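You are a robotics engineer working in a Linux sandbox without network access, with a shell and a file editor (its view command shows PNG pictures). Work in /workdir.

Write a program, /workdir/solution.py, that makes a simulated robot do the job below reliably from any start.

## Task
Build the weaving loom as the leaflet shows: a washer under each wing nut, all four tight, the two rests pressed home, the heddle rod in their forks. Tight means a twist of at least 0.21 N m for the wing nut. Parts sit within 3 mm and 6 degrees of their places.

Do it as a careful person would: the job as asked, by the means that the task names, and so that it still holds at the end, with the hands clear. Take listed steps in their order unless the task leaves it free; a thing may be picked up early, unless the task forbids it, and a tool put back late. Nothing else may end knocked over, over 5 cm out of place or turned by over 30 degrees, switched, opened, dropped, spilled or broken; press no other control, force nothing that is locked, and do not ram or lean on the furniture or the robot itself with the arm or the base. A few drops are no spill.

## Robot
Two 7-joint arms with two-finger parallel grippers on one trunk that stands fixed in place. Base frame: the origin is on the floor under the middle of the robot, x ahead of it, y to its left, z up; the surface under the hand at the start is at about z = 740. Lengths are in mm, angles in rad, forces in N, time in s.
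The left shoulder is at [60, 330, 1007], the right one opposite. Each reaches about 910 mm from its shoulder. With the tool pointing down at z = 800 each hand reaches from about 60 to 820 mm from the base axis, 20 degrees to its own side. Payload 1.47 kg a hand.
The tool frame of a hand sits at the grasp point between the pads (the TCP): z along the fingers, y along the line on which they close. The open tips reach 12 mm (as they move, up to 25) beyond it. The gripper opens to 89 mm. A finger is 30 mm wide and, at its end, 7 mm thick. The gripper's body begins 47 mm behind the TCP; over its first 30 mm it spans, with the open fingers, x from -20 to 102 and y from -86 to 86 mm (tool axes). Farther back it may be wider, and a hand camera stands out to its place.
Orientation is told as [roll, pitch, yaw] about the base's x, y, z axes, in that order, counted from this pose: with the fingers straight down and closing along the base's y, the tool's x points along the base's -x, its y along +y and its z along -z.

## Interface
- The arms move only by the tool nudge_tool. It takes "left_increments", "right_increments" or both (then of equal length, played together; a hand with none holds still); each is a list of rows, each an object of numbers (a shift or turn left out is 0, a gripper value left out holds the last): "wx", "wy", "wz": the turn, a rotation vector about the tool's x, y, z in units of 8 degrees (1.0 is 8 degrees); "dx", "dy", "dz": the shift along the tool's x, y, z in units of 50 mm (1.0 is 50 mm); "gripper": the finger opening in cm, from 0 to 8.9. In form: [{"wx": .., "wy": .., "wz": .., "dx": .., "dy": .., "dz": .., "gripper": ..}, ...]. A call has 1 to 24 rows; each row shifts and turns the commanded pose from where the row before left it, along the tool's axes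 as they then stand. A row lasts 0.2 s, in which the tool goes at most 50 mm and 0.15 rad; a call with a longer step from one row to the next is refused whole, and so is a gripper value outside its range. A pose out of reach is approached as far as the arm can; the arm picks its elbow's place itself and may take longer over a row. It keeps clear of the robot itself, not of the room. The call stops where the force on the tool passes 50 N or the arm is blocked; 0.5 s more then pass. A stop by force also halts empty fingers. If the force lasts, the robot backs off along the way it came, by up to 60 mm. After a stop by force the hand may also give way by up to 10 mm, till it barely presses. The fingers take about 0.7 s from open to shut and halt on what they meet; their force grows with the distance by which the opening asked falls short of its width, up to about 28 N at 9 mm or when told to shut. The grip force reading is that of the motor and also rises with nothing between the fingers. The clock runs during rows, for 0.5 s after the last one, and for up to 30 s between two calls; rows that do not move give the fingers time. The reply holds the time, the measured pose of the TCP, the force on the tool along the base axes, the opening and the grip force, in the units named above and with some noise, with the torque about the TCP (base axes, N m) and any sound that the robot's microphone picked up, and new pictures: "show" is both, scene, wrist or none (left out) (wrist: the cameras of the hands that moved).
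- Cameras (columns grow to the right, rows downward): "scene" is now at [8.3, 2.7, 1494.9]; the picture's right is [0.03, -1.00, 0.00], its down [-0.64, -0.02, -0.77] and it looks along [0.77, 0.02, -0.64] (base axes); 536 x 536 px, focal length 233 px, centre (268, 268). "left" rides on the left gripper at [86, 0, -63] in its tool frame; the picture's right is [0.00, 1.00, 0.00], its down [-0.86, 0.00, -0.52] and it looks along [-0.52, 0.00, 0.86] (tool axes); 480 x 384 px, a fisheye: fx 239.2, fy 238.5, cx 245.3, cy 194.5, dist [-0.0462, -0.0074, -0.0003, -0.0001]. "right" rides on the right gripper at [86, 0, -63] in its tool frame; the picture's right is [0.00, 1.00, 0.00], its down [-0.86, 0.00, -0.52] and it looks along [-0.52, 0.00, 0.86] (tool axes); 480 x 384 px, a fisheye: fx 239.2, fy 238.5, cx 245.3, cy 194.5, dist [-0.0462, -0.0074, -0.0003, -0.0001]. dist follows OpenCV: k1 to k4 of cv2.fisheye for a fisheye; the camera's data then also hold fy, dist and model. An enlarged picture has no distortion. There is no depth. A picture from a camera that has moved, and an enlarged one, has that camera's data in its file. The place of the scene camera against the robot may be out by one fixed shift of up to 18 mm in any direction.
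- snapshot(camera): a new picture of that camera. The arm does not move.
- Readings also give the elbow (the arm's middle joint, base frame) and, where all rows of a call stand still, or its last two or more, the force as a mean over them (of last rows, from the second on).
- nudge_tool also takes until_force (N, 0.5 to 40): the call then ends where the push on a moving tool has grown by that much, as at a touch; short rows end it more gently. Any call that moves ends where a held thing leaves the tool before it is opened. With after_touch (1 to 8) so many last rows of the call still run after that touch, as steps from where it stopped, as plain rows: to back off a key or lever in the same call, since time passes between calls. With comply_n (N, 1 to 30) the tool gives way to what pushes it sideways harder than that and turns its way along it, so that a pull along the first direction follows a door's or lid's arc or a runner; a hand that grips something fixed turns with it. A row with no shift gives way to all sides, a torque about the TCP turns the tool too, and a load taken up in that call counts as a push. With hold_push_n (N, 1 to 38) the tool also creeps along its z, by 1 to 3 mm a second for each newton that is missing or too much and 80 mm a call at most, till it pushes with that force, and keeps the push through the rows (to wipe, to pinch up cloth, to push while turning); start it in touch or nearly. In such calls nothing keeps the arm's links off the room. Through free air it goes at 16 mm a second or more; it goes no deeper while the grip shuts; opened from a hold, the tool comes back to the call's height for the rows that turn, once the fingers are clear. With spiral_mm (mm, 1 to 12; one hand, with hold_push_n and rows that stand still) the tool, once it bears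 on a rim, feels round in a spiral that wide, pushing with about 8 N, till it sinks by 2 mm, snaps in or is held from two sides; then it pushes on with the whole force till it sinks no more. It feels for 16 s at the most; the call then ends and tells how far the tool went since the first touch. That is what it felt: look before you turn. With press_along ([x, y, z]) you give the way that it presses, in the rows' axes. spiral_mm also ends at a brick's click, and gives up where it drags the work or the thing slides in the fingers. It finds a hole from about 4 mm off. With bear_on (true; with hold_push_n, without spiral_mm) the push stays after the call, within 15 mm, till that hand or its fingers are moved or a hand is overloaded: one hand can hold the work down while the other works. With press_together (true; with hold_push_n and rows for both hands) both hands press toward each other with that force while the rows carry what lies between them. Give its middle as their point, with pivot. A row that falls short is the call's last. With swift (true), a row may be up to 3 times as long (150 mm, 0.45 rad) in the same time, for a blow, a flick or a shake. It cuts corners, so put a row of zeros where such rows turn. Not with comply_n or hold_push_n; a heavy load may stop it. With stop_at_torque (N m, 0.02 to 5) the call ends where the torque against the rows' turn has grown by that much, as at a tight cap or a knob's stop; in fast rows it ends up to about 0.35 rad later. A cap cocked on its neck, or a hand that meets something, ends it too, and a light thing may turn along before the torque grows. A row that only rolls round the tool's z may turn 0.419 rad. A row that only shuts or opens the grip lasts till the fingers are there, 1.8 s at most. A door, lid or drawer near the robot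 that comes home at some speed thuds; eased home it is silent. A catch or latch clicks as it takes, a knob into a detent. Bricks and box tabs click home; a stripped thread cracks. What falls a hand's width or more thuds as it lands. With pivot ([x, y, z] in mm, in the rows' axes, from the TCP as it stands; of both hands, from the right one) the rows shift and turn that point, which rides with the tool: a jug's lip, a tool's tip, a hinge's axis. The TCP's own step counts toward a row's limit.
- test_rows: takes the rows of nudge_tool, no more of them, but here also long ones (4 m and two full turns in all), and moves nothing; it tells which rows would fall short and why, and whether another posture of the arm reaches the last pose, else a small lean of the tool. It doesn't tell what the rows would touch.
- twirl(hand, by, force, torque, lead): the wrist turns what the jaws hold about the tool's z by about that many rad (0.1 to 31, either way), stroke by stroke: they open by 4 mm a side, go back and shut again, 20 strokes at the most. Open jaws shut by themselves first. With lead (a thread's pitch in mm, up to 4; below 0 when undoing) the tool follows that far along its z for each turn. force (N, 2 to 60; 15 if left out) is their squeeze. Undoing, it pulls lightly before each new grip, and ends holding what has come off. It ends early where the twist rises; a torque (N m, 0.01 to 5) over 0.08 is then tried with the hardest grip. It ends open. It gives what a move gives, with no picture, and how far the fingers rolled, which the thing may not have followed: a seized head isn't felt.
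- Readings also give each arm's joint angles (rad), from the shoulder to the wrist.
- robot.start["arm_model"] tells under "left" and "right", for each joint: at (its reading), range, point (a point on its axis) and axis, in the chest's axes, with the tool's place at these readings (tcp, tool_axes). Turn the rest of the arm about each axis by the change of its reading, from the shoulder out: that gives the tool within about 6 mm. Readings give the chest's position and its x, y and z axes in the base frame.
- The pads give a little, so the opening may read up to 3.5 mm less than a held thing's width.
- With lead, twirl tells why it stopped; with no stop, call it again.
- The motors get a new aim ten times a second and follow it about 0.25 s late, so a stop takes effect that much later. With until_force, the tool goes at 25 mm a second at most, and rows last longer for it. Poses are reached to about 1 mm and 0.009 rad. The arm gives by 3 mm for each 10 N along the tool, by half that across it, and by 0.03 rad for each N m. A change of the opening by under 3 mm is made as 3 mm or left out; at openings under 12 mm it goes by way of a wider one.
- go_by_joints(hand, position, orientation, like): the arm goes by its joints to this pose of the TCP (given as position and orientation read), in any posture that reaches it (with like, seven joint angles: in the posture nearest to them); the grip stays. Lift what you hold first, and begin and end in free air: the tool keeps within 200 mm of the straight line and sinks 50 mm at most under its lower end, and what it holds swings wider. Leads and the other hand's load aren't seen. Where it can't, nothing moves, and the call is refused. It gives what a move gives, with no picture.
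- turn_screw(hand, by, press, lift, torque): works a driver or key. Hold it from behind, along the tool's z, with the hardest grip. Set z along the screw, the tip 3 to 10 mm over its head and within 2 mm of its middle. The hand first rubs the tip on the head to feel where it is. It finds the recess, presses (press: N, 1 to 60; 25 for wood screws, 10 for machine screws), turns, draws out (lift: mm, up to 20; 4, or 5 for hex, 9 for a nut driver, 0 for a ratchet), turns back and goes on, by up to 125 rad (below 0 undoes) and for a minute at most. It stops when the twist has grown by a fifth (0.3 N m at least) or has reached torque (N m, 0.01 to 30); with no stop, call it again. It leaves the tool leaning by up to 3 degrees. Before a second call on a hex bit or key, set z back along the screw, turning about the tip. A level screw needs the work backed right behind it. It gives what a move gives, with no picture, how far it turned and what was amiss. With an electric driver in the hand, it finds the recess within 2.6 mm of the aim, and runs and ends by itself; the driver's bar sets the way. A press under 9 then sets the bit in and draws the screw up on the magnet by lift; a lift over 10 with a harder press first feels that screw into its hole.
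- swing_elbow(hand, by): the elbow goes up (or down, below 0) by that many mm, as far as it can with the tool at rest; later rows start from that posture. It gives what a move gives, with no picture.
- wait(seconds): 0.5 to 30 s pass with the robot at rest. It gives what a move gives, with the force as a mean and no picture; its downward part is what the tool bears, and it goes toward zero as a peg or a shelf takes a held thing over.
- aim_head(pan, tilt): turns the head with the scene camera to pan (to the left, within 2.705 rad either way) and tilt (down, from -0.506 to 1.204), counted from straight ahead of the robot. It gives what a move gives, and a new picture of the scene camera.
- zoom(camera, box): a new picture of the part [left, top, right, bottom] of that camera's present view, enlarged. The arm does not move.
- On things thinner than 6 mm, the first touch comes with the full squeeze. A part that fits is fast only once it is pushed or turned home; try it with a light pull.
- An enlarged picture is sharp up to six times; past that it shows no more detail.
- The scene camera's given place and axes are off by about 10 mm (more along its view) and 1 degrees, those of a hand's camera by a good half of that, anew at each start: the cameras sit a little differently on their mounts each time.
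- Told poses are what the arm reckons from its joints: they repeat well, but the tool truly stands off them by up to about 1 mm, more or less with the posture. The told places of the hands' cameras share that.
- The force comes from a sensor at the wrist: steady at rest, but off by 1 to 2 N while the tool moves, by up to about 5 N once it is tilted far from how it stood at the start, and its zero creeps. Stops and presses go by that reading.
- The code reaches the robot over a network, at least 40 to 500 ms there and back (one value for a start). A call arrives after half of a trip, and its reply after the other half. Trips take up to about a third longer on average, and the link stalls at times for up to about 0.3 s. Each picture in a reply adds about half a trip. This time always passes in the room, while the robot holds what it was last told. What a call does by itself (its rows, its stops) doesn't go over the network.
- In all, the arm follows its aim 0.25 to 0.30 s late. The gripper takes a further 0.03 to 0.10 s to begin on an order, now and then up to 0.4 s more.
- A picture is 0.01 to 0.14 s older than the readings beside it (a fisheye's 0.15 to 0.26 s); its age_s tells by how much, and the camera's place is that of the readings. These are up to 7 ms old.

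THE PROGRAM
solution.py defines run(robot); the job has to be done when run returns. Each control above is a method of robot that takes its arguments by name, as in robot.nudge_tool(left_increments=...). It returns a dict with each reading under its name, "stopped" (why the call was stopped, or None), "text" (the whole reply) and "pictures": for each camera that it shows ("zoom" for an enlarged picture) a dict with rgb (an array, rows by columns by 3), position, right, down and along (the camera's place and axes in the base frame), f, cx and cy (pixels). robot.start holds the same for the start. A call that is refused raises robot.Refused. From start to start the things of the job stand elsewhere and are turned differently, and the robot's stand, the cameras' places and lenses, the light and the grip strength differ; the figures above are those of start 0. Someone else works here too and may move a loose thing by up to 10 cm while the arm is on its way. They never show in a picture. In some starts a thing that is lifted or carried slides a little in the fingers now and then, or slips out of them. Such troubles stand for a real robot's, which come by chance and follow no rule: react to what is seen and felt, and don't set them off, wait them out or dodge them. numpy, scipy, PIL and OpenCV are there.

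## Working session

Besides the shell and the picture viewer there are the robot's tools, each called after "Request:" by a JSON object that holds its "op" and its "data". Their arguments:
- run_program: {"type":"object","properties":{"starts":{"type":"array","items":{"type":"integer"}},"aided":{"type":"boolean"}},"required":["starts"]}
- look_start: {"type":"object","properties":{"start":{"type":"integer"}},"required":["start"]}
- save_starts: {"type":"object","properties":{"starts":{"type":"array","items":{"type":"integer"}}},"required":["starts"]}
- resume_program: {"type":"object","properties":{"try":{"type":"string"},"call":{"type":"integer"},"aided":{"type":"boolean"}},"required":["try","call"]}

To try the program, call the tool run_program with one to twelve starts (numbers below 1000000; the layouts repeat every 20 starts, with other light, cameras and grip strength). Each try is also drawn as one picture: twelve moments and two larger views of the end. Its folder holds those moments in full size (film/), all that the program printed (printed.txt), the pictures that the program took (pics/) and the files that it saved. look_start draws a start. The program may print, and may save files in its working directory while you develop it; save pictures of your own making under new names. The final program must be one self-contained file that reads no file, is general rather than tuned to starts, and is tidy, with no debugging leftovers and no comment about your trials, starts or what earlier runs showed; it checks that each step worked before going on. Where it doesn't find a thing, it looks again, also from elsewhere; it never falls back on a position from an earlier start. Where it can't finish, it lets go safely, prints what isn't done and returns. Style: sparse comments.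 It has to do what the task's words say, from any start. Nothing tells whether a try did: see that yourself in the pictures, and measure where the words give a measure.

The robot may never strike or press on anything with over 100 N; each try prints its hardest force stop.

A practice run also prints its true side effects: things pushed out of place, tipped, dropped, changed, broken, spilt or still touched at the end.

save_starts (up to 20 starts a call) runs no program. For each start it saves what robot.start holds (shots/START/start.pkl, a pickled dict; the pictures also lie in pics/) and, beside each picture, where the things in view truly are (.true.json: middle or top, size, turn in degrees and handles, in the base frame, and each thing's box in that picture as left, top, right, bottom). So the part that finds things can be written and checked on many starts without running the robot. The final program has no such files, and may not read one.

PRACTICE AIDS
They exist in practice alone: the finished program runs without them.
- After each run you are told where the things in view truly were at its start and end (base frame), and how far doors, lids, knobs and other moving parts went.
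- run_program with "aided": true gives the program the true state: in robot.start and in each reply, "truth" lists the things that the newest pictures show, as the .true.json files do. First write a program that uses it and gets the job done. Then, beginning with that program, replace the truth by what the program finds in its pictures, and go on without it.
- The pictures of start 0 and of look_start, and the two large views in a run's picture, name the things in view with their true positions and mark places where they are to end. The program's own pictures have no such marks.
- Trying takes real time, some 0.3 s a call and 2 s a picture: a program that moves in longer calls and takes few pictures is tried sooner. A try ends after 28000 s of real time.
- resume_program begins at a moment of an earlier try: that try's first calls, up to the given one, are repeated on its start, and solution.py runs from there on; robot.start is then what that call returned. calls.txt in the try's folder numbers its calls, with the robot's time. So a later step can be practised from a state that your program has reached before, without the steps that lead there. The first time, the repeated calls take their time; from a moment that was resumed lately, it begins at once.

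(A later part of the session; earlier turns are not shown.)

```bash
cd /workdir; grep -n -E 'RESULT|PRINT|FLAT|edge_out|flat|rub' tmp/dry/6.log | cut -c1-200 | tail -n 24; cat hand.py
```

```text
61: 166.8 #0 edge_out <washer [512.1 -21.  785. ] yaw 0.0 tilt 0.0>
63: 189.8 #0  rub l [512.1 -21.  808.8] [-0.1 13.7  0. ] [0.0, 0.0, 0.0]z-6.9 [0.0, 0.0, 0.0]z-13.7 [0.0, 0.0, 0.0]z-20.5 [0.0, 0.0, 0.0]z-27.2 [0.0, 0.0, 0.0]z0.0 went [-0.1 13.7  0. ]
64: 193.6 #0  flat [512.   -7.3 785.8]
66: 193.6 #0 edge_out <washer [512.   -7.3 785. ] yaw 90.5 tilt 0.0>
85: 249.0 #0 RESULT beam ok
93: 279.6 #0 FLAT [588.  77. 749.]
96: 284.9 #0 flat [588.3  76.6 749.8]
97: 284.9 #0 edge_out <washer [588.3  76.6 749. ] yaw 0.0 tilt 0.0>
99: 312.9 #0  rub r [588.3  76.6 772.8] [ -0.  -62.1  -0. ] [0.0, 0.0, 0.0]z-9.4 [0.0, 0.0, 0.0]z-18.6 [0.0, 0.0, 0.0]z-27.8 [0.0, 0.0, 0.0]z-36.9 [0.0, 0.0, 0.0]z-45.6 [0.0, 0.0, 0.0]z-53.9 [0.0, 0.0
100: 316.7 #0  flat [588.3  14.5 749.8]
102: 316.7 #0 edge_out <washer [588.3  14.5 749. ] yaw -90.0 tilt 0.0>
112: 355.2 #0 flat [588.3  14.5 749.8]
113: 355.2 #0 edge_out <washer [588.3  14.5 749. ] yaw -90.0 tilt 0.0>
115: 385.0 #0  rub l [588.3  14.5 772.8] [100.7 -14.5   0. ] [0.0, 0.0, 0.0]z-8.0 [0.0, 0.0, 0.0]z-15.9 [0.0, 0.0, 0.0]z-23.7 [0.0, 0.0, 0.0]z-31.5 [0.0, 0.0, 0.0]z-39.7 [0.0, 0.0, 0.0]z-48.6 [0.0, 0.
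116: 388.8 #0  flat [689.    0.  749.8]
118: 388.8 #0 edge_out <washer [689.   0. 749.] yaw -45.0 tilt 0.0>
119: 388.8 #0 PRINT a washer lies flat and cannot be brought to an edge [42.0, 42.0]
122: 394.4 #0 edge_out <washer [689.   0. 749.] yaw -45.0 tilt 0.0>
123: 394.4 #0 PRINT a washer lies flat and cannot be brought to an edge [47.0, 47.0]
126: 397.6 #0 edge_out <washer [689.   0. 749.] yaw -45.0 tilt 0.0>
127: 397.6 #0 PRINT a washer lies flat and cannot be brought to an edge [52.0, 52.0]
130: 400.8 #0 edge_out <washer [689.   0. 749.] yaw -45.0 tilt 0.0>
131: 400.8 #0 PRINT a washer lies flat and cannot be brought to an edge [57.0, 57.0]
132: 404.0 #0 RESULT inside failed
from bench import *
from itertools import chain

DOWN = np.diag([-1.0, 1.0, -1.0])
LIKED = np.array([0.3, 0.4, 0.0, 1.3, 0.0, 0.9, 0.0])
SEEDS = [LIKED, LIKED + [0, 0, 0, 0.8, 1.5, 0, -2.2], LIKED + [0, 0, 0, 0.8, -1.5, 0, 2.2]]
SWING_Z = BOARD_Z + 90


def pointing(yaw, pitch=0.0):
    """Tool axes: at yaw 0 the camera is on the far side; pitch leans the hand back from its camera."""
    return rz(yaw + np.pi) @ DOWN @ turn([0, pitch, 0])


def lifted(T, height):
    return shifted(T, height * UP)


class Arm:
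    def __init__(self, model, chest):
        self.at, self.range = np.array(model['at']), np.array(model['range'])
        self.point, self.axis = np.array(model['point']) + chest, unit(model['axis'])
        self.tool = frame(Rot.from_matrix(np.transpose(model['tool_axes'])).as_matrix(), np.add(model['tcp'], chest))
        self.shoulder = self.point[0]
        self.wrist = apply(inv(self.tool), self.point[5])
        self.span = 648.9
        self.solved = {}

    def forward(self, q):
        T, points, axes = np.eye(4), [], []
        for R, p, a in zip(turn(self.axis * (q - self.at)[:, None]), self.point, self.axis):
            points.append(T[:3, :3] @ p + T[:3, 3]), axes.append(T[:3, :3] @ a)
            T = T @ frame(R, p - R @ p)
        return T @ self.tool, np.array(points), np.array(axes)

    def balls(self, q):
        """Centres and radii of balls that hold the forearm and the wrist."""
        T, points, axes = self.forward(q)
        wrist, hinge, z = points[5], axes[5], T[:3, 2]
        back = axes[4] * np.sign(axes[4] @ (points[3] - wrist))
        top = T[:3, 3] + z * self.wrist[2]
        centres = [wrist - 15 * hinge, wrist + 55 * hinge, wrist + 90 * back + 45 * hinge, wrist + 180 * back + 15 * hinge,
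                   wrist + 260 * back, top, top + 60 * z, top + 120 * z]
        return np.array(centres), np.array([48, 48, 55, 55, 55, 48, 45, 45.0])

    def slack(self, T):
        """How much farther the arm could stretch at this pose."""
        z = T[..., :3, 2]
        d = T[..., :3, 3] + z * self.wrist[2] - self.shoulder
        along = (d * z).sum(-1)
        return self.span - np.hypot(along, np.sqrt((d * d).sum(-1) - along ** 2) - np.hypot(*self.wrist[:2]))

    def solve(self, goal, q, liked=None, rounds=50):
        q = np.array(q, float)
        for i in range(rounds):
            T, points, axes = self.forward(q)
            e = np.r_[(goal[:3, 3] - T[:3, 3]) / 300, Rot.from_matrix(goal[:3, :3] @ T[:3, :3].T).as_rotvec()]
            settling = liked is not None and i < rounds // 2
            if not settling and np.linalg.norm(e) < 1e-3:
                return q
            J = np.vstack([np.cross(axes, T[:3, 3] - points).T / 300, axes.T])
            back = J.T @ np.linalg.inv(J @ J.T + 5e-4 * np.eye(6))
            d = back @ e
            if settling:
                d += 0.3 * (np.eye(7) - back @ J) @ (liked - q)
            q = np.clip(q + d / max(1, np.abs(d).max() / 0.4), self.range[:, 0] + 0.05, self.range[:, 1] - 0.05)
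        return None

    def ease(self, q):
        """Above 0 where the joints have room, and the wrist and elbow stay clear of the table and the trunk."""
        elbow, wrist = self.forward(q)[1][[3, 5]]
        return min(250 * (np.minimum(q - self.range[:, 0], self.range[:, 1] - q).min() - 0.22), wrist[2] - TABLE_Z - 100,
                   elbow[2] - TABLE_Z - 250, np.hypot(*elbow[:2]) - 220, np.hypot(*wrist[:2]) - 260, wrist[0] - 150)

    def posture(self, goal, ease=0):
        """Joint angles near the pose with at least that ease, or None."""
        key = (ease, *np.r_[goal[:3, 3] / 20, goal[:3, 0] * 12, goal[:3, 2] * 12].round())
        if self.slack(goal) < 5:
            return None
        if key not in self.solved:
            found = (self.solve(goal, seed, LIKED) for seed in SEEDS)
            self.solved[key] = next((q for q in found if q is not None and self.ease(q) > ease), None)
        return self.solved[key]


class Hand:
    def __init__(self, robot, state, name):
        self.robot, self.state, self.name = robot, state, name
        self.side = 1 if name == 'left' else -1
        self.arm = Arm(state['arm_model'][name], state['chest position'])
        self.lens = View(state['pictures'][name])
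        self.mount = inv(self.pose) @ self.lens.told
        self.fix, self.cast = np.eye(4), np.zeros(2)
        self.aim, self.rested = self.pose, True
        self.load, self.grasp = None, None
        self.in_air, self.snaps = self.felt, 0

    def reading(self, what):
        return np.array(self.state[f'{self.name}_{what}'], float)

    @property
    def pose(self):
        return frame(Rot.from_euler('xyz', self.reading('orientation')).as_matrix() @ DOWN, self.reading('position'))

    @property
    def opening(self):
        return float(self.reading('gripper_width'))

    @property
    def joints(self):
        return self.reading('joint angles')

    @property
    def felt(self):
        """The force on the tool, and the twist against a screw's tightening."""
        return np.r_[self.reading('wrist_force'), self.reading('ft_torque')[2]]

    @property
    def borne(self):
        return self.felt - self.in_air

    @property
    def winding(self):
        """The last joint's angle, counted so that it falls as a screw is tightened."""
        return -self.joints[6] * np.sign(self.arm.axis[6] @ self.arm.tool[:3, 2])

    def call(self, control, **args):
        """Tells why the move ended early, if it did."""
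        try:
            reply = getattr(self.robot, control)(**args)
        except self.robot.Refused as refusal:
            self.aim = self.pose
            raise Refusal(str(refusal))
        self.state.update(reply)
        off = inv(self.aim) @ self.pose
        give = np.linalg.norm(self.reading('wrist_force'))
        if reply['stopped'] or np.linalg.norm(off[:3, 3]) > 2.5 + 0.4 * give or angle_of(off[:3, :3]) > 0.025 + 0.002 * give:
            self.aim = self.pose
        self.rested = False
        self.snaps += 'snap' in reply['text'].partition('heard')[2]
        if self.load:
            self.load.T = self.pose @ self.grasp
            if 'left the tool' in (reply['stopped'] or ''):
                name, self.load = self.load.kind.name, None
                raise Lost(f'a {name} has slipped out of the hand')
        return reply['stopped'] or ('the arm leant on something' if 'leant on' in reply['text'] else None)

    def way(self, start, goal, step):
        """Poses along a straight line, turning evenly."""
        spin = Rot.from_matrix(goal[:3, :3] @ start[:3, :3].T).as_rotvec()
        shift = goal[:3, 3] - start[:3, 3]
        n = int(np.ceil(max(np.linalg.norm(shift) / step, np.linalg.norm(spin) / 0.14, 1e-3)))
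        return [frame(turn(spin * s) @ start[:3, :3], start[:3, 3] + shift * s) for s in np.arange(1, n + 1) / n]

    def follow(self, poses, pause=0, openings=None, **how):
        """Plays the poses, then that many still rows, with openings by row; tells why the hand stopped, if it did."""
        poses = poses + poses[-1:] * pause
        for first in range(0, len(poses), 24):
            rows = []
            for i, T in enumerate(poses[first:first + 24], first):
                d = inv(self.aim) @ T
                values = np.r_[d[:3, 3] / 50, Rot.from_matrix(d[:3, :3]).as_rotvec() / np.radians(8)].round(6)
                rows.append({k: float(v) for k, v in zip(('dx', 'dy', 'dz', 'wx', 'wy', 'wz'), values) if v})
                if i in (openings or {}):
                    rows[-1]['gripper'] = float(np.clip(openings[i], 0, 89)) / 10
                rows[-1] = rows[-1] or {'dz': 0.0}
                self.aim = T
            stopped = self.call('nudge_tool', **{f'{self.name}_increments': rows}, **how)
            if stopped:
                return stopped
        self.rested = pause > 1
        return None

    def move(self, *goals, step=40.0, **how):
        poses = [self.aim]
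        for goal in goals:
            poses += self.way(poses[-1], goal, step)
        return self.follow(poses[1:], **how)

    def shift(self, by, **how):
        return self.move(shifted(self.aim, by), **how)

    def rolled(self, angle, step=0.41, about=(0, 0, 0)):
        """The poses of a turn about the tool's own axis, or one beside it."""
        n, centre = int(np.ceil(abs(angle) / step + 1e-6)), frame(p=about)
        return [self.aim @ centre @ frame(rz(angle * s)) @ inv(centre) for s in np.arange(1, n + 1) / n]

    def wound(self, angle, step=0.41):
        return self.rolled(self.winding - angle, step)

    def settle(self, goal, within=0.35, lever=30.0):
        """Works off what the joints leave short of the pose."""
        for _ in range(4):
            off = goal[:3, :3] @ self.pose[:3, :3].T
            miss = goal[:3, 3] - self.pose[:3, 3]
            if max(np.linalg.norm(miss[:2]), abs(miss[2]) / 2, lever * angle_of(off)) < within:
                break
            self.move(frame(off @ self.aim[:3, :3], self.aim[:3, 3] + miss), pause=1)

    @property
    def give(self):
        """How far the tool yields to each newton."""
        arm = (self.pose[:3, 3] - self.arm.shoulder) * [1, 1, 0] / 640
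        return np.diag([0.3, 0.3, 0.72 * arm @ arm]) + 0.27 * (np.outer(arm, UP) + np.outer(UP, arm))

    def rub(self, push, by):
        """Presses straight down with that force while it shifts so far, and then eases off."""
        strokes, sunk = int(np.linalg.norm(by) / 30) + 1, np.zeros(3)
        for stroke in [0] * 3 + [by / strokes] * strokes:
            shift = self.give @ UP * np.clip(self.borne[2] - push, -push, push)
            sunk += shift
            self.insist(self.move(shifted(self.aim, shift), shifted(self.aim, shift + stroke), step=5, pause=1, until_force=20))
        self.shift(-sunk, step=3)
        self.aim = self.pose

    def wring(self, push, rolls):
        """Presses straight down with that force while it turns by these angles, and then eases off."""
        give, sunk = self.give, np.zeros(3)
        for roll in chain((0, 0), rolls):
            miss = self.borne[:3] - push * UP
            shift = give @ miss / max(1, np.abs(miss).max() / 14)
            self.insist(self.move(shifted(self.aim, shift) @ frame(rz(roll)), step=4, pause=1))
            sunk += shift
        twist = self.borne[3]
        self.move(shifted(self.aim, -sunk) @ frame(rz(-0.06 * twist)), step=5)
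        self.aim = self.pose
        return twist

    def grip(self, opening):
        stopped = self.follow([self.aim], openings={0: opening})
        self.rested = True
        return stopped

    def rest(self):
        if not self.rested:
            self.follow([self.aim])
            self.rested = True

    def above(self, T, height):
        """The pose so much higher, drawn in as far as the arm's reach asks."""
        T = lifted(T, height)
        while self.arm.slack(T) < 6:
            T = shifted(T, 2 * unit((self.arm.shoulder - T[:3, 3]) * [1, 1, 0.2]))
        return T

    def outline(self):
        """The corners of the hand and its load, in tool axes."""
        corners = [box(*b) for b in hand_boxes(self.opening)]
        return np.vstack(corners + ([apply(self.grasp, self.load.kind.shape.V)] if self.load else []))

    def route(self, a, b, wall, depth=3):
        """Postures by which the joints go from a to b in nearly straight legs, high enough and short of the wall."""
        outline, path, low, far = self.outline(), [], [], []
        for q in np.linspace(a, b, 13):
            T, (centres, radii) = self.arm.forward(q)[0], self.arm.balls(q)
            swept = apply(T, outline)
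            path.append(T)
            low.append(SWING_Z - min(swept[:, 2].min(), (centres[:, 2] - radii).min()))
            far.append(max(swept[:, 0].max(), (centres[:, 0] + radii).max()) - wall + 15)
        line = np.array(path)[:, :3, 3] - path[0][:3, 3]
        stray = np.linalg.norm(line - np.linspace(0, line[-1], 13), axis=1).max()
        if depth == 0 or (stray < 140 and max(low) < max(low[0], low[-1], 10) + 8 and max(far) < max(far[0], far[-1], -2) + 2
                          and line[:, 2].min() > min(line[-1, 2], 0) - 30):
            return [b]
        middle = self.arm.solve(self.above(shifted(path[6], -max(max(far) + 10, 0) * X), max(max(low), 0)), (a + b) / 2)
        middle = (a + b) / 2 if middle is None else middle
        return self.route(a, middle, wall, depth - 1) + self.route(middle, b, wall, depth - 1)

    def swing(self, posture, wall):
        for q in self.route(self.joints, posture, wall):
            self.aim = T = self.arm.forward(q)[0]
            try:
                stopped = self.call('go_by_joints', hand=self.name, position=T[:3, 3].tolist(), like=q.tolist(),
                                    orientation=Rot.from_matrix(T[:3, :3] @ DOWN).as_euler('xyz').tolist())
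            except Refusal:
                stopped = self.move(T, step=25, pause=1)
                if np.linalg.norm((self.pose - T)[:3, 3]) > 15 or angle_of(T[:3, :3].T @ self.pose[:3, :3]) > 0.1:
                    raise
            self.aim = self.pose
            self.insist(stopped)

    def travel(self, goal, wall=np.inf, opening=None):
        """Goes up, over by the joints, and down to the pose, keeping on this side of the wall."""
        like = next((q for q in (self.arm.posture(goal, ease) for ease in (0, -40)) if q is not None), None)
        if like is None:
            raise Trouble(f'the {self.name} hand cannot reach {goal[:3, 3].round()}')
        off = inv(self.aim) @ goal
        if np.linalg.norm(off[:3, 3]) > 50 or angle_of(off[:3, :3]) > 0.35 or np.abs(like - self.joints).max() > 0.5:
            start, end = (self.above(T, max(SWING_Z - apply(T, self.outline())[:, 2].min(), 0)) for T in (self.aim, goal))
            if start[2, 3] > self.aim[2, 3] + 5:
                self.insist(self.move(start, step=30))
            exact = self.arm.solve(end, like)
            like = like if exact is None else exact
            try:
                self.swing(like, wall)
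            except Refusal:
                self.insist(self.move(self.above(self.aim, 60)))
                self.swing(self.arm.posture(frame(pointing(0), [450, 300 * self.side, 960])), wall)
                self.swing(like, wall)
        self.insist(self.move(goal, step=30, pause=2, openings=None if opening is None else {0: opening}))

    def insist(self, stopped):
        if stopped:
            raise Trouble(f'the {self.name} hand was stopped: {stopped}')

    def view(self, picture):
        view = View(picture, self.fix, self.cast)
        view.tool = view.told @ inv(self.mount)
        body = [box(*b) for b in hand_boxes(self.opening)[[0, 2, 7, 10]]]
        view.hidden_by = [(Shape(finger_parts(self.opening) + body), view.tool)]
        view.margin = 0.3 if self.opening < 5 else 1.5
        return view

    def zoom(self, left, top, right, bottom):
        self.rest()
        self.in_air = self.felt
        reply = self.robot.zoom(camera=self.name, box=[int(left), int(top), int(right), int(bottom)])
        return self.view(reply['pictures']['zoom'])

    def look(self, points, margin=8.0):
        """An enlarged picture that holds these points with a margin in mm."""
        self.rest()
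        self.lens.T = self.pose @ self.mount @ self.fix
        points = np.reshape(points, (-1, 3))
        uv = self.lens.project(points)
        half = np.clip(np.ptp(uv, axis=0).max() / 2 + margin * self.lens.scale(points.mean(0)), 36, 150)
        centre = np.clip((uv.min(0) + uv.max(0)) / 2, half, self.lens.size - half)
        return self.zoom(*(centre - half), *(centre + half))

    def eye_pose(self, target, yaw, height):
        """The upright pose that has the camera so high over the target."""
        R = pointing(yaw)
        return frame(R, target + height * UP - R @ self.mount[:3, 3])

    def study_fingers(self):
        """Finds how the camera sits on its mount from the outlines of the fingers."""
        self.travel(frame(pointing(-self.side * 1.9, 0.85), [370, 400 * self.side, 890]))
        self.fingers = []
        for opening, area in ((89, (120, 134, 370, 384)), (50, (150, 194, 340, 384)), (20, (160, 200, 330, 370))):
            self.grip(opening)
            view = self.zoom(*area)
            view.hidden_by = []
            self.fingers.append((view, finger_shape(self.opening)))
        tries = []
        for x, y in ((0, 0), (6, 0), (-6, 0), (0, 7), (0, -7)):
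            tries.append(self.fit_mount(frame(p=[x, y, 0]), 9))
            if tries[-1][-1] > 0.9:
                break
        self.fix = self.fit_mount(max(tries, key=lambda found: found[-1])[0], 1)[0]

    def fit_mount(self, fix, reach, stands=(), board=np.eye(4)):
        """The camera's mount and the board's pose that best suit the fingers and these sets of views."""
        def place(x):
            to_told = inv(nudged(fix, x))
            items = [(v, shape, v.T @ to_told @ inv(self.mount)) for v, shape in self.fingers]
            for k, views in enumerate(stands):
                error = nudged(views[0].tool, x[9 + 6 * k:]) @ inv(views[0].tool)
                seen = to_told @ inv(views[0].told) @ error @ nudged(board, np.r_[x[6:8], 0, 0, 0, x[8]])
                items += [(v, shape, v.T @ seen) for v in views for shape in (BOARD, FIXTURES)]
            return items

        x, met = fit(place, [8, 8, 8, 1, 1, 1, 8, 8, 2] + [0.5, 0.5, 0.7, 0.12, 0.12, 0.12] * len(stands), reach, rounds=7)
        return nudged(fix, x), nudged(board, np.r_[x[6:8], 0, 0, 0, x[8]]), met
```

```bash
cd /workdir; cat bench.py | sed -n 1,270p
```

```text
from see import *


def levelled(thing):
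    """Its pose, with the axes that are nearly level made so."""
    R = thing.T[:3, :3]
    for k in (0, 1):
        if abs(R[2, k]) < 0.045:
            R = turn(np.cross(R[:, k], unit(R[:, k] * [1, 1, 0]))) @ R
    return frame(R, thing.middle - R @ thing.kind.middle)


def nearer_way(T, like):
    return min((T, T @ HALF), key=lambda option: angle_of(option[:3, :3].T @ like[:3, :3]))


def bluer_than_table(view, P, table):
    uv = view.project(table)
    warmth = view.hues(uv)[view.inside(uv) & (sample(view.smooth, uv).mean(-1) > 40)].sum(-1)
    return np.clip((np.percentile(warmth, 65) - 0.18 - view.hues(view.project(P)).sum(-1)) / 0.1, -1, 1)


class Bench:
    """The board and the things on the table, as they were last seen."""

    def __init__(self, views):
        P = grid(np.arange(250, 1000, 6.0), np.arange(-650, 800, 6.0), BOARD_Z)
        level = top_view(views, P, lambda view, Q: bluer_than_table(view, Q, P))
        score, place, yaw = best_bar(level, P, 360, 880, np.radians(np.arange(-12, 13, 2)), rim=120)
        if score < 0.2:
            raise Trouble('the board is not in sight')
        self.holders = Thing(holders, frame(rz(yaw), place), built=True)
        self.things = [self.holders]
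        self.brink = 599.0

    @property
    def board(self):
        return self.holders.T

    @property
    def wall(self):
        """Where the things that stand behind the board begin."""
        return self.board[0, 3] + 183

    def cast(self, views):
        """The board's hues in these views."""
        P = apply(self.board, grid(np.linspace(-160, 160, 30), np.linspace(-420, 420, 70), 0).reshape(-1, 3))
        hues = np.vstack([view.hues(view.project(P))[view.sees(P)] + view.cast for view in views])
        return np.median(hues[hues.sum(1) < np.percentile(hues.sum(1), 75)], 0)

    def all(self, kind, built=None):
        return [t for t in self.things if t.kind is kind and built in (None, t.built)]

    def near(self, point, distance, skip=()):
        return [t for t in self.things if t not in skip and t.gap(point)[0] < distance]

    def ground(self, P, margin=0.0):
        """The height of the board, the table or, beyond the table's left edge, the floor."""
        xy = apply(inv(self.board), P)[..., :2]
        on_board = (np.abs(xy) < [180 + margin, 440 + margin]).all(-1)
        return np.where(on_board, BOARD_Z, np.where(xy[..., 1] < self.brink + margin, TABLE_Z, 0))

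    def solid(self, P, skip=()):
        return (self.ground(P) > P[:, 2]) | np.any([t.gap(P) < 0 for t in self.things if t not in skip], 0)

    def bearer(self, thing):
        """What a washer lies on; the holders stand for the board and the table."""
        return next(iter(self.near(thing.middle - 2.5 * UP, 0, [thing])), self.holders)

    def measure_edges(self, view, thing):
        """Fits what the washer lies on to this view of it."""
        under, clear = self.bearer(thing), view.behind(self.near(thing.middle, 120, [self.holders]))
        if under is not self.holders:
            under.T = self.fit([view], under, [1, 1, 0, 0, 0, 0], 2)[0]
        elif thing.middle[2] > BOARD_Z - 3:
            under.T = refine([clear], BOARD, self.board, [1, 1, 0, 0, 0, 0], 2)[0]
        else:
            T = refine([clear], TABLE_SIDE, self.board @ frame(p=self.brink * Y), [0, 5, 0, 0, 0, 0], 6)[0]
            self.brink = apply(inv(self.board), T[:3, 3])[1]

    def height_over_support(self, thing, skip):
        P = thing.points
        height = (P[:, 2] - self.ground(P, -0.8)).min()
        in_hole = np.linalg.norm((P[:, None] - apply(self.board, HOLDER_HOLES))[..., :2], axis=2).min(1) < 5.5
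        for other in self.near(thing.middle, thing.kind.radius, [thing, *skip]):
            Q = P[~in_hole] if other is self.holders else P
            if other.gap(Q).min() < 3:
                height = min([height] + [h for h in np.arange(-6, 3.1, 0.5) if other.gap(Q - h * UP).min() < -0.7][:1])
        return height

    def fit(self, views, thing, spread, reach, skip=(), axes=None, **how):
        """The thing's pose after a fit to the edges in these views, and the share of its edges that were met."""
        others = self.near(thing.middle, thing.kind.radius + 50, [thing, *skip])
        views = [v.behind(others) for v in views if v.inside(v.project(thing.points[::20])).any()]
        centred = frame(axes, thing.middle)

        def moved(x):
            return centred @ nudged(np.eye(4), x) @ inv(centred) @ thing.T

        x, met = fit(lambda x: [(v, thing.kind.shape, moved(x)) for v in views], spread, reach, **how)
        return moved(x), met

    def held_pose(self, views, thing, pinched):
        """The pose of a thing between the fingers, where it may have slid or turned, and how sure that is."""
        axes, long = views[0].tool[:3, :3], thing.kind.radius > 60
        spread = [0.7, 0.7, 0.5, 1, 1, 1] if pinched else [2, 1, 2] + ([2, 4, 2] if long else [10, 12, 10])
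        far, step = (9, 4) if long else (2.5, 2 if pinched else 4)
        starts = [(0, 0, 2, 0.6), (0, 0, 2, 0), (1.3, 0, 1, 0), (-1.3, 0, 1, 0), (0, 0, 2 * far, 0.6), (0, 0, 2 * far, 0)]
        starts += [(x * far, z * far / 2, far, 0) for x, z in ((1, 0), (-1, 0), (0, 1), (0, -1))]
        best = thing.T, 0.0
        for x, z, reach, tinted in starts:
            trial = Thing(thing.kind, shifted(thing.T, axes @ [x, 0, z]))
            wide = np.array(spread) * (3 if reach > far else 1)
            trial.T = self.fit(views, trial, wide, reach, [thing], axes, step=step, rounds=8, tinted=tinted)[0]
            T, met = self.fit(views, trial, spread, 1.2, [thing], axes, tinted=0)
            best = (T, met) if met > best[1] + 0.05 else best
            if best[1] > 0.8:
                return best
        if thing.kind in (nut, rest) and not pinched:
            trial = self.best_pose(views, thing.kind, thing.middle, [thing], held=True)[0]
            T, met = self.fit(views, trial, spread, 1.2, [thing], axes, tinted=0)
            best = (nearer_way(T, thing.T), met) if met > best[1] + 0.05 else best
        overlap = agreement(views[0], Thing(thing.kind, best[0]), []) if thing.kind in (nut, rest) else 0
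        return best[0], max(best[1], np.sqrt(best[1] * overlap))

    def close_pose(self, views, thing):
        """The pose of a bar or a washer that lies near where it was, and the share of its edges that were met."""
        flat = [0, 0, 0] if thing.kind is washer else [3, 3, 3] if thing.kind is not rod else [0, 0, 3]
        shifts = [np.zeros(3)] + [r * rz(k * np.pi / 3) @ X for r in (2.5, 5) for k in range(6) if thing.kind is washer]
        best = thing.T, 0.0
        for shift in shifts:
            trial = Thing(thing.kind, shifted(thing.T, shift))
            trial.T = self.fit(views, trial, [5, 5, 1.5] + flat, 6 if thing.kind.radius > 60 else 2, [thing])[0]
            trial.T, met = self.fit(views, trial, [2, 2, 1.2] + flat, 1.5, [thing], tinted=0.6)
            afloat = trial.T, met - 0.15
            trial.T = levelled(trial)
            self.set_down(trial, views[0], 4, [thing])
            found = self.fit(views, trial, [2, 2, 0.7, 0.2, 0.2, flat[2]], 1.5, [thing], tinted=0.6)
            best = max(best, found, afloat, key=lambda f: f[1])
            if best[1] > 0.75:
                break
        return best

    def set_down(self, thing, view, limit, skip=()):
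        """Slides the thing along the line of sight until it bears on what is under it."""
        sight = unit(thing.middle - view.T[:3, 3])
        height = self.height_over_support(thing, skip)
        if abs(height) < limit and sight[2] < -0.4:
            thing.T = frame(p=-sight * height / sight[2]) @ thing.T
            return 0.0
        return height

    def best_pose(self, views, kind, middle, skip=(), slack=8.0, guesses=(), held=False):
        """The small part of that kind near the point, in whichever way it lies, and how sure that is."""
        known = self.near(middle, 90, skip)

        def score(thing, spread, reach, **how):
            thing.T, met = self.fit(views, thing, spread, reach, skip, **how)
            return met * np.mean([agreement(view, thing, known) for view in views])

        found = []
        for view in views:
            for T in match(view, kind, middle, known, slack):
                thing = Thing(kind, T)
                if not held:
                    self.set_down(thing, view, kind.radius, skip)
                found.append(thing)
        found += [Thing(kind, T) for T in guesses]
        found.sort(key=lambda thing: -score(thing, [3, 3, 3, 20, 20, 20], 0.09 * kind.radius, step=6, rounds=5))
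        ranked = []
        turned_over = [Thing(kind, t.T @ frame(turn(np.pi * X), REST_H * UP)) for t in found[:2] if kind is rest and t.T[2, 2] < -0.9]
        for thing in found[:3] + turned_over:
            sure = score(thing, [4, 4, 4, 10, 10, 10], 1.2)
            if not held:
                thing.T = levelled(thing)
                off = self.set_down(thing, views[0], 5 if len(views) == 1 else 2, skip)
                sure *= 0.7 if off else 1
            ranked.append((thing, sure))
        return max(ranked, key=lambda f: f[1])

    def search(self, views, kind, count, corner, extent):
        """Looks in that stretch of the table for so many more things of the kind, and adds those that it finds."""
        cell = 3.0 if kind.radius > 60 else 1.5
        height = {rail: 17, beam: 14, rod: 11}.get(kind, 7)
        P = grid(*(np.arange(c, c + e, cell) for c, e in zip(corner, extent)), BOARD_Z + height)
        finder = self.find_bars if kind.radius > 60 else self.find_washers if kind is washer else self.find_small
        found = []
        for thing in finder(views, kind, P) if count else ():
            if all(np.linalg.norm(t.middle - thing.middle) > 8 for t in self.all(kind)):
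                self.things.append(thing)
                found.append(thing)
            if len(found) == count:
                break
        return found

    def colour_map(self, views, kind, P):
        return top_view(views, P, lambda view, P: evidence(view, kind, P, self.things))

    def find_bars(self, views, kind, P):
        level = self.colour_map(views, kind, P)
        length = 170 if kind is rod else kind.size[0]
        for _ in range(5):
            score, place, yaw = best_bar(level, P, length, kind.size[1], np.radians(np.arange(0, 180, 4)))
            if score < 0.35:
                return
            thing = Thing(kind, frame(rz(yaw), [*place[:2], self.ground(place) - kind.shape.V[:, 2].min()]))
            thing.T, _ = self.fit(views, thing, [8, 8, 1, 0.5, 0.5, 5], 8, step=8)
            thing.T, met = self.fit(views, thing, [4, 4, 3, 3, 3, 2], 3, step=8)
            if met > 0.4:
                self.set_down(thing, self.views_of(views, thing.middle)[0], 6)
                yield thing
            level[thing.gap(P * [1, 1, 0] + thing.middle * UP).reshape(level.shape) < 6] = 0

    def views_of(self, views, point):
        """The best view of the point, and one from elsewhere if that is nearly as good."""
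        def worth(view):
            rim = np.abs(2 * view.project(point) / view.size - 1).max() + 70 * view.scale(point) / view.size[0]
            return view.sees(point[None])[0] * view.scale(point) * min(1, 2 - rim) ** 4 * unit(view.T[:3, 3] - point)[2]

        best, *others = sorted(views, key=worth, reverse=True)
        return [best] + [v for v in others if worth(v) > 0.3 * worth(best) and np.linalg.norm(v.T[:3, 3] - best.T[:3, 3]) > 40][:1]

    def find_small(self, views, kind, P):
        level = self.colour_map(views, kind, P).clip(0)
        disc = cv2.getStructuringElement(cv2.MORPH_ELLIPSE, (int(1.05 * kind.radius) | 1,) * 2).astype(np.float32)
        doubtful = []
        for _ in range(kind.count + 4):
            share = cv2.filter2D(level, -1, disc / disc.sum())
            if share.max() < 0.1:
                break
            place = P[np.unravel_index(share.argmax(), share.shape)]
            best = self.views_of(views, place)
            view = best[0]
            thing, sure = self.best_pose(best, kind, place, slack=0.4 * kind.radius)
            if sure < 0.35:
                raised = view.on_plane(view.project(place), place[2] + 0.8 * kind.radius)
                thing, sure = max((thing, sure), self.best_pose(best, kind, raised, slack=0.4 * kind.radius), key=lambda f: f[1])
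            if sure > 0.35:
                level[covered(view, [(kind.shape, thing.T)], view.project(P), int(4 * view.scale(place)))] = 0
                yield thing
            else:
                level[np.linalg.norm(P - place, axis=-1) < 0.8 * kind.radius] = 0
                doubtful.append((sure, thing))
        for sure, thing in sorted(doubtful, key=lambda f: -f[0]):
            if sure > 0.1:
                yield thing

    def find_washers(self, views, kind, P):
        peaks = []
        for view in views:
            corners = view.on_plane(box((0, view.size[0]), (0, view.size[1]), (0,))[:, :2], P[0, 0, 2])
            low, high = np.maximum(corners.min(0), P[0, 0]), np.minimum(corners.max(0), P[-1, -1])
            if (high - low)[:2].min() > 30:
                Q = grid(np.arange(low[0], high[0], 0.8), np.arange(low[1], high[1], 0.8), P[0, 0, 2])
                score = ring_map(view, Q)
                tops = (score == cv2.dilate(score, np.ones((15, 15), np.uint8))) & (score > 0.6)
                peaks += [(s, p, view) for s, p in zip(score[tops], Q[tops])]
        for _, place, view in sorted(peaks, key=lambda f: -f[0])[:30]:
            sight = np.array([view.on_plane(view.project(place), z + WASHER_H) for z in np.arange(BOARD_Z + 45, place[2] - 1, -0.5)])
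            blocked = self.solid(sight - WASHER_H * UP, self.all(washer) + self.all(nut))
            thing = Thing(kind, frame(self.board[:3, :3], sight[blocked.argmax()] - UP if blocked.any() else place))
            self.set_down(thing, view, 20)
            if all(np.linalg.norm((t.middle - thing.middle)[:2]) > 9 for t in self.all(washer)):
                thing.T, met = self.fit([view], thing, [3, 3, 0.3, 0, 0, 0], 2, step=2)
                if met > 0.6:
                    yield thing
```

```bash
cd /workdir; sed -n 100,118p tmp/dry/6.log | cut -c1-200; cat parts.py | sed -n 1,122p
```

```text
 316.7 #0  flat [588.3  14.5 749.8]
 316.7 #0 first_carry .. .. .. -> (None True) 2.4s
 316.7 #0 edge_out <washer [588.3  14.5 749. ] yaw -90.0 tilt 0.0>
 316.7 #0  slide <beam [584.1 215.6 769. ] yaw 0.5 tilt 0.0> [ 0. 72.  0.]
 326.5 #0   inspect v0 l <beam [584.1 215.6 769. ] yaw 0.5 tilt 0.0> d [0. 0. 0. 0. 0. 0.] met 0.00
 326.5 #0   clasp <[584. 216. 781.] left c0.1 w30+14 p0/r0->p0 [584. 216. 769.]>
 330.7 #0    lower 0.00 miss [0. 0.] F [0. 0. 0.] w 44.0
 332.3 #0    grip 21 30.0
 332.3 #0   regard v0 l w 30.0 [-0.   0.  27.2] yaw 0.0 tilt 180.0 d [ 0. -0.  0. -0. -0. -0.] met 0.00
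 350.7 #0  refit v-4 [0. 0. 0.] 0.0 met 0.00
 350.7 #0  audit [] built 5 [[0.0, -1.7], [0.0, -1.7]]
 350.7 #0 first_carry .. .. .. -> (None True) 0.2s
 355.2 #0 flat [588.3  14.5 749.8]
 355.2 #0 edge_out <washer [588.3  14.5 749. ] yaw -90.0 tilt 0.0>
 364.8 #0  lower -2.50 miss [ 0. -0.] F [0. 0. 0.] w 0.0
 385.0 #0  rub l [588.3  14.5 772.8] [100.7 -14.5   0. ] [0.0, 0.0, 0.0]z-8.0 [0.0, 0.0, 0.0]z-15.9 [0.0, 0.0, 0.0]z-23.7 [0.0, 0.0, 0.0]z-31.5 [0.0, 0.0, 0.0]z-39.7 [0.0, 0.0, 0.0]z-48.6 [0.0, 0.0, 0
 388.8 #0  flat [689.    0.  749.8]
 388.8 #0 first_carry .. .. .. -> (None True) 0.2s
 388.8 #0 edge_out <washer [689.   0. 749.] yaw -45.0 tilt 0.0>
from geom import *

TABLE_Z, BOARD_Z = 740.0, 749.0
QUARTER, HALF = frame(rz(np.pi / 2)), frame(rz(np.pi))


def tip_depth(opening):
    """How far the finger tips reach beyond the TCP."""
    return np.sqrt(55 ** 2 - (opening / 2 - 8.94) ** 2) - 29.6


def finger_parts(opening):
    def plate(half, end, radius, y0, y1):
        arc = np.linspace(0, np.pi / 2, 5)
        edge = [(s * (half - radius + radius * np.cos(t)), radius * (np.sin(t) - 1) - end) for s in (-1, 1) for t in arc]
        return np.array([[x, y, z] for x, z in edge + [(-half, -38.4), (half, -38.4)] for y in (y0, y1)])

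    one = [plate(15.92, 0, 3.84, 2.05, 6.94), plate(14.47, 1.37, 2.26, 0, 2.05), plate(7.83, 7.93, 5.84, 6.94, 13.96)]
    return [(p + [0, opening / 2, tip_depth(opening)]) * [1, s, 1] for p in one for s in (1, -1)]


def finger_shape(opening):
    return Shape(finger_parts(opening), tint=dark, only=lambda P, outline: outline & (P[:, 2] > tip_depth(opening) - 32))


def hand_boxes(opening):
    """Boxes (x, y and z ranges, tool axes) that hold the hand."""
    half, tip = opening / 2, tip_depth(opening)
    boxes = [((-21, 38), (-48, 48), (-75, -47)), ((-38, 38), (-48, 48), (-150, -75)),
             ((-20, 20), (-46 - 0.45 * opening, 46 + 0.45 * opening), (-80, -42)),
             ((70, 104), (-17, 17), (-88, -47)), ((20, 86), (-8, 8), (-110, -62))]
    for s in (1, -1):
        for x, y, z in ((16, (half, half + 7), (tip - 39, tip)), (8, (half + 7, half + 14), (tip - 39, tip - 8)),
                        (16, (half, half + 24), (-50, tip - 38))):
            boxes.append(((-x, x), tuple(sorted(s * np.array(y))), z))
    return np.array(boxes, float)


BOARD = Shape([box((-180, 180), (-440, 440), (-9, 0))], tint=lambda c: -warm(c))
TABLE_SIDE = Shape([box((-440, 180), (-100, 0), (-9.2, -9))], only=lambda P, outline: P[:, 1] > -0.1)
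RIM = np.array([p for z in (0, -5) for s in (1, -1) for p in
                [(x, 440 * s, z) for x in range(-180, 181, 4)] + [(180 * s, y, z) for y in range(-440, 441, 4)]], float)
STRIP_Y, STRIP_H = -245.0, 8.0
HOLDER_HOLES = np.array([(x + s, -385.0, 14) for x in (-105, 5) for s in (-12, 12)])
FIXTURES = Shape([box((x - 26, x + 26), (-399, -371), (0, 14)) for x in (-105, 5)]
                 + [box((-145, 85), (STRIP_Y - 4.75, STRIP_Y + 4.75), (0, STRIP_H))],
                 [(ring(3.6, z, x, y), UP) for x, y, z in HOLDER_HOLES], warm)

STUD_X, HOLE_X, PEG_X = 118.0, 92.0, 12.0
RAIL_H, BEAM_H, REST_H, STUD_TOP, WASHER_H = 20.0, 16.0, 38.0, 48.0, 1.6
ALONG_X = frame(turn([0, np.pi / 2, 0]))
WING = np.array([(5.2, 0.9), (12.1, 5.2), (15.9, 12.2), (14.5, 17.4), (9.9, 16.9), (5.0, 7.5)])
PRONG = np.array([(5.5, 22), (20, 22), (20, 38), (10, 38), (5.5, 33)])
NUT_TIP = 12.2

STUD = Shape([lathe([(3, RAIL_H - STUD_TOP), (3, -1), (2, 0)], n=20)], only=lambda P, outline: outline)
RAIL = Shape([box((-140, 140), (-16, 16), (0, RAIL_H))] + [STUD.V + [x, 0, STUD_TOP] for x in (-STUD_X, STUD_X)],
             [(ring(3.1, RAIL_H - 0.9, x), UP) for x in (-PEG_X, PEG_X)], warm)
BEAM = Shape([box((-110, 110), (-15, 15), (0, BEAM_H)), box((-55, 55), (-5.5, 5.5), (BEAM_H, 24))],
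             [(ring(3.5, BEAM_H, x), UP) for x in (-HOLE_X, HOLE_X)], warm,
             lambda P, outline: (P[:, 2] < BEAM_H + 0.1) & ((np.abs(P[:, 0]) > 60) | (np.abs(P[:, 1]) > 10)))
WASHER = Shape([lathe([(9.03, 0), (9.03, WASHER_H)], n=24)], [(ring(3.33, WASHER_H, n=24), UP)],
               only=lambda P, outline: P[:, 2] > WASHER_H - 0.1)
NUT = Shape([lathe([(7.2, 0), (6.05, 8)], n=28), prism(WING, 1.25), prism(WING * [-1, 1], 1.25)],
            [(ring(4.2, 0, n=24), -UP)], tint=warm)
REST = Shape([box((-20, 20), (-8, 8), (0, 23)), prism(PRONG, 8), prism(PRONG * [-1, 1], 8)]
             + [lathe([(2.2, -12), (2.9, -11), (2.9, 0)], x, n=16) for x in (-PEG_X, PEG_X)], tint=warm,
             only=lambda P, outline: outline | (np.abs(P[:, 2] - 22.5) > 0.6) | (np.abs(P[:, 0]) < 5.5))
ROD = Shape([apply(ALONG_X, lathe([(r - 0.8, -h), (r, 0.8 - h), (r, h - 0.8), (r - 0.8, h)], n=24))
             for r, h in ((11, 82), (5, 107))], tint=warm)


def ramp(x, low, high):
    return np.clip((x - low) / (high - low), 0, 1)


def brass(h):
    return ramp(h[..., 1] - h[..., 0], 0.2, 0.42)


def light_wood(h):
    return ramp(h.sum(-1), 0.45, 0.65) * ramp(h[..., 1] - h[..., 0], 0, 0.06) * (1 - brass(h))


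def dark_wood(h):
    return ramp(h[..., 0], 0.21, 0.32) * ramp(h[..., 0] - h[..., 1], -0.07, -0.01)


class Kind:
    def __init__(self, name, shape, colour, count, spacing):
        self.name, self.shape, self.colour, self.count = name, shape, colour, count
        self.points = shape.surface(spacing)
        self.size = np.ptp(shape.V, axis=0)
        self.middle = shape.V.min(0) + self.size / 2
        self.radius = np.linalg.norm(shape.V - self.middle, axis=1).max()


rail = Kind('rail', RAIL, light_wood, 2, 4.5)
beam = Kind('beam', BEAM, dark_wood, 2, 4.5)
rod = Kind('heddle rod', ROD, dark_wood, 1, 4.0)
washer = Kind('washer', WASHER, None, 4, 2.5)
nut = Kind('wing nut', NUT, brass, 4, 2.0)
rest = Kind('rest', REST, light_wood, 2, 3.0)
holders = Kind('holders', FIXTURES, light_wood, 1, 3.0)


class Thing:
    def __init__(self, kind, T, built=False):
        self.kind, self.T, self.built = kind, T, built
        self.studied = self.snug = self.fast = False
        self.slot = self.offset = None

    @property
    def middle(self):
        return apply(self.T, self.kind.middle)

    @property
    def points(self):
        return apply(self.T, self.kind.points)

    def gap(self, P):
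        return self.kind.shape.gap(apply(inv(self.T), np.reshape(P, (-1, 3))))
```

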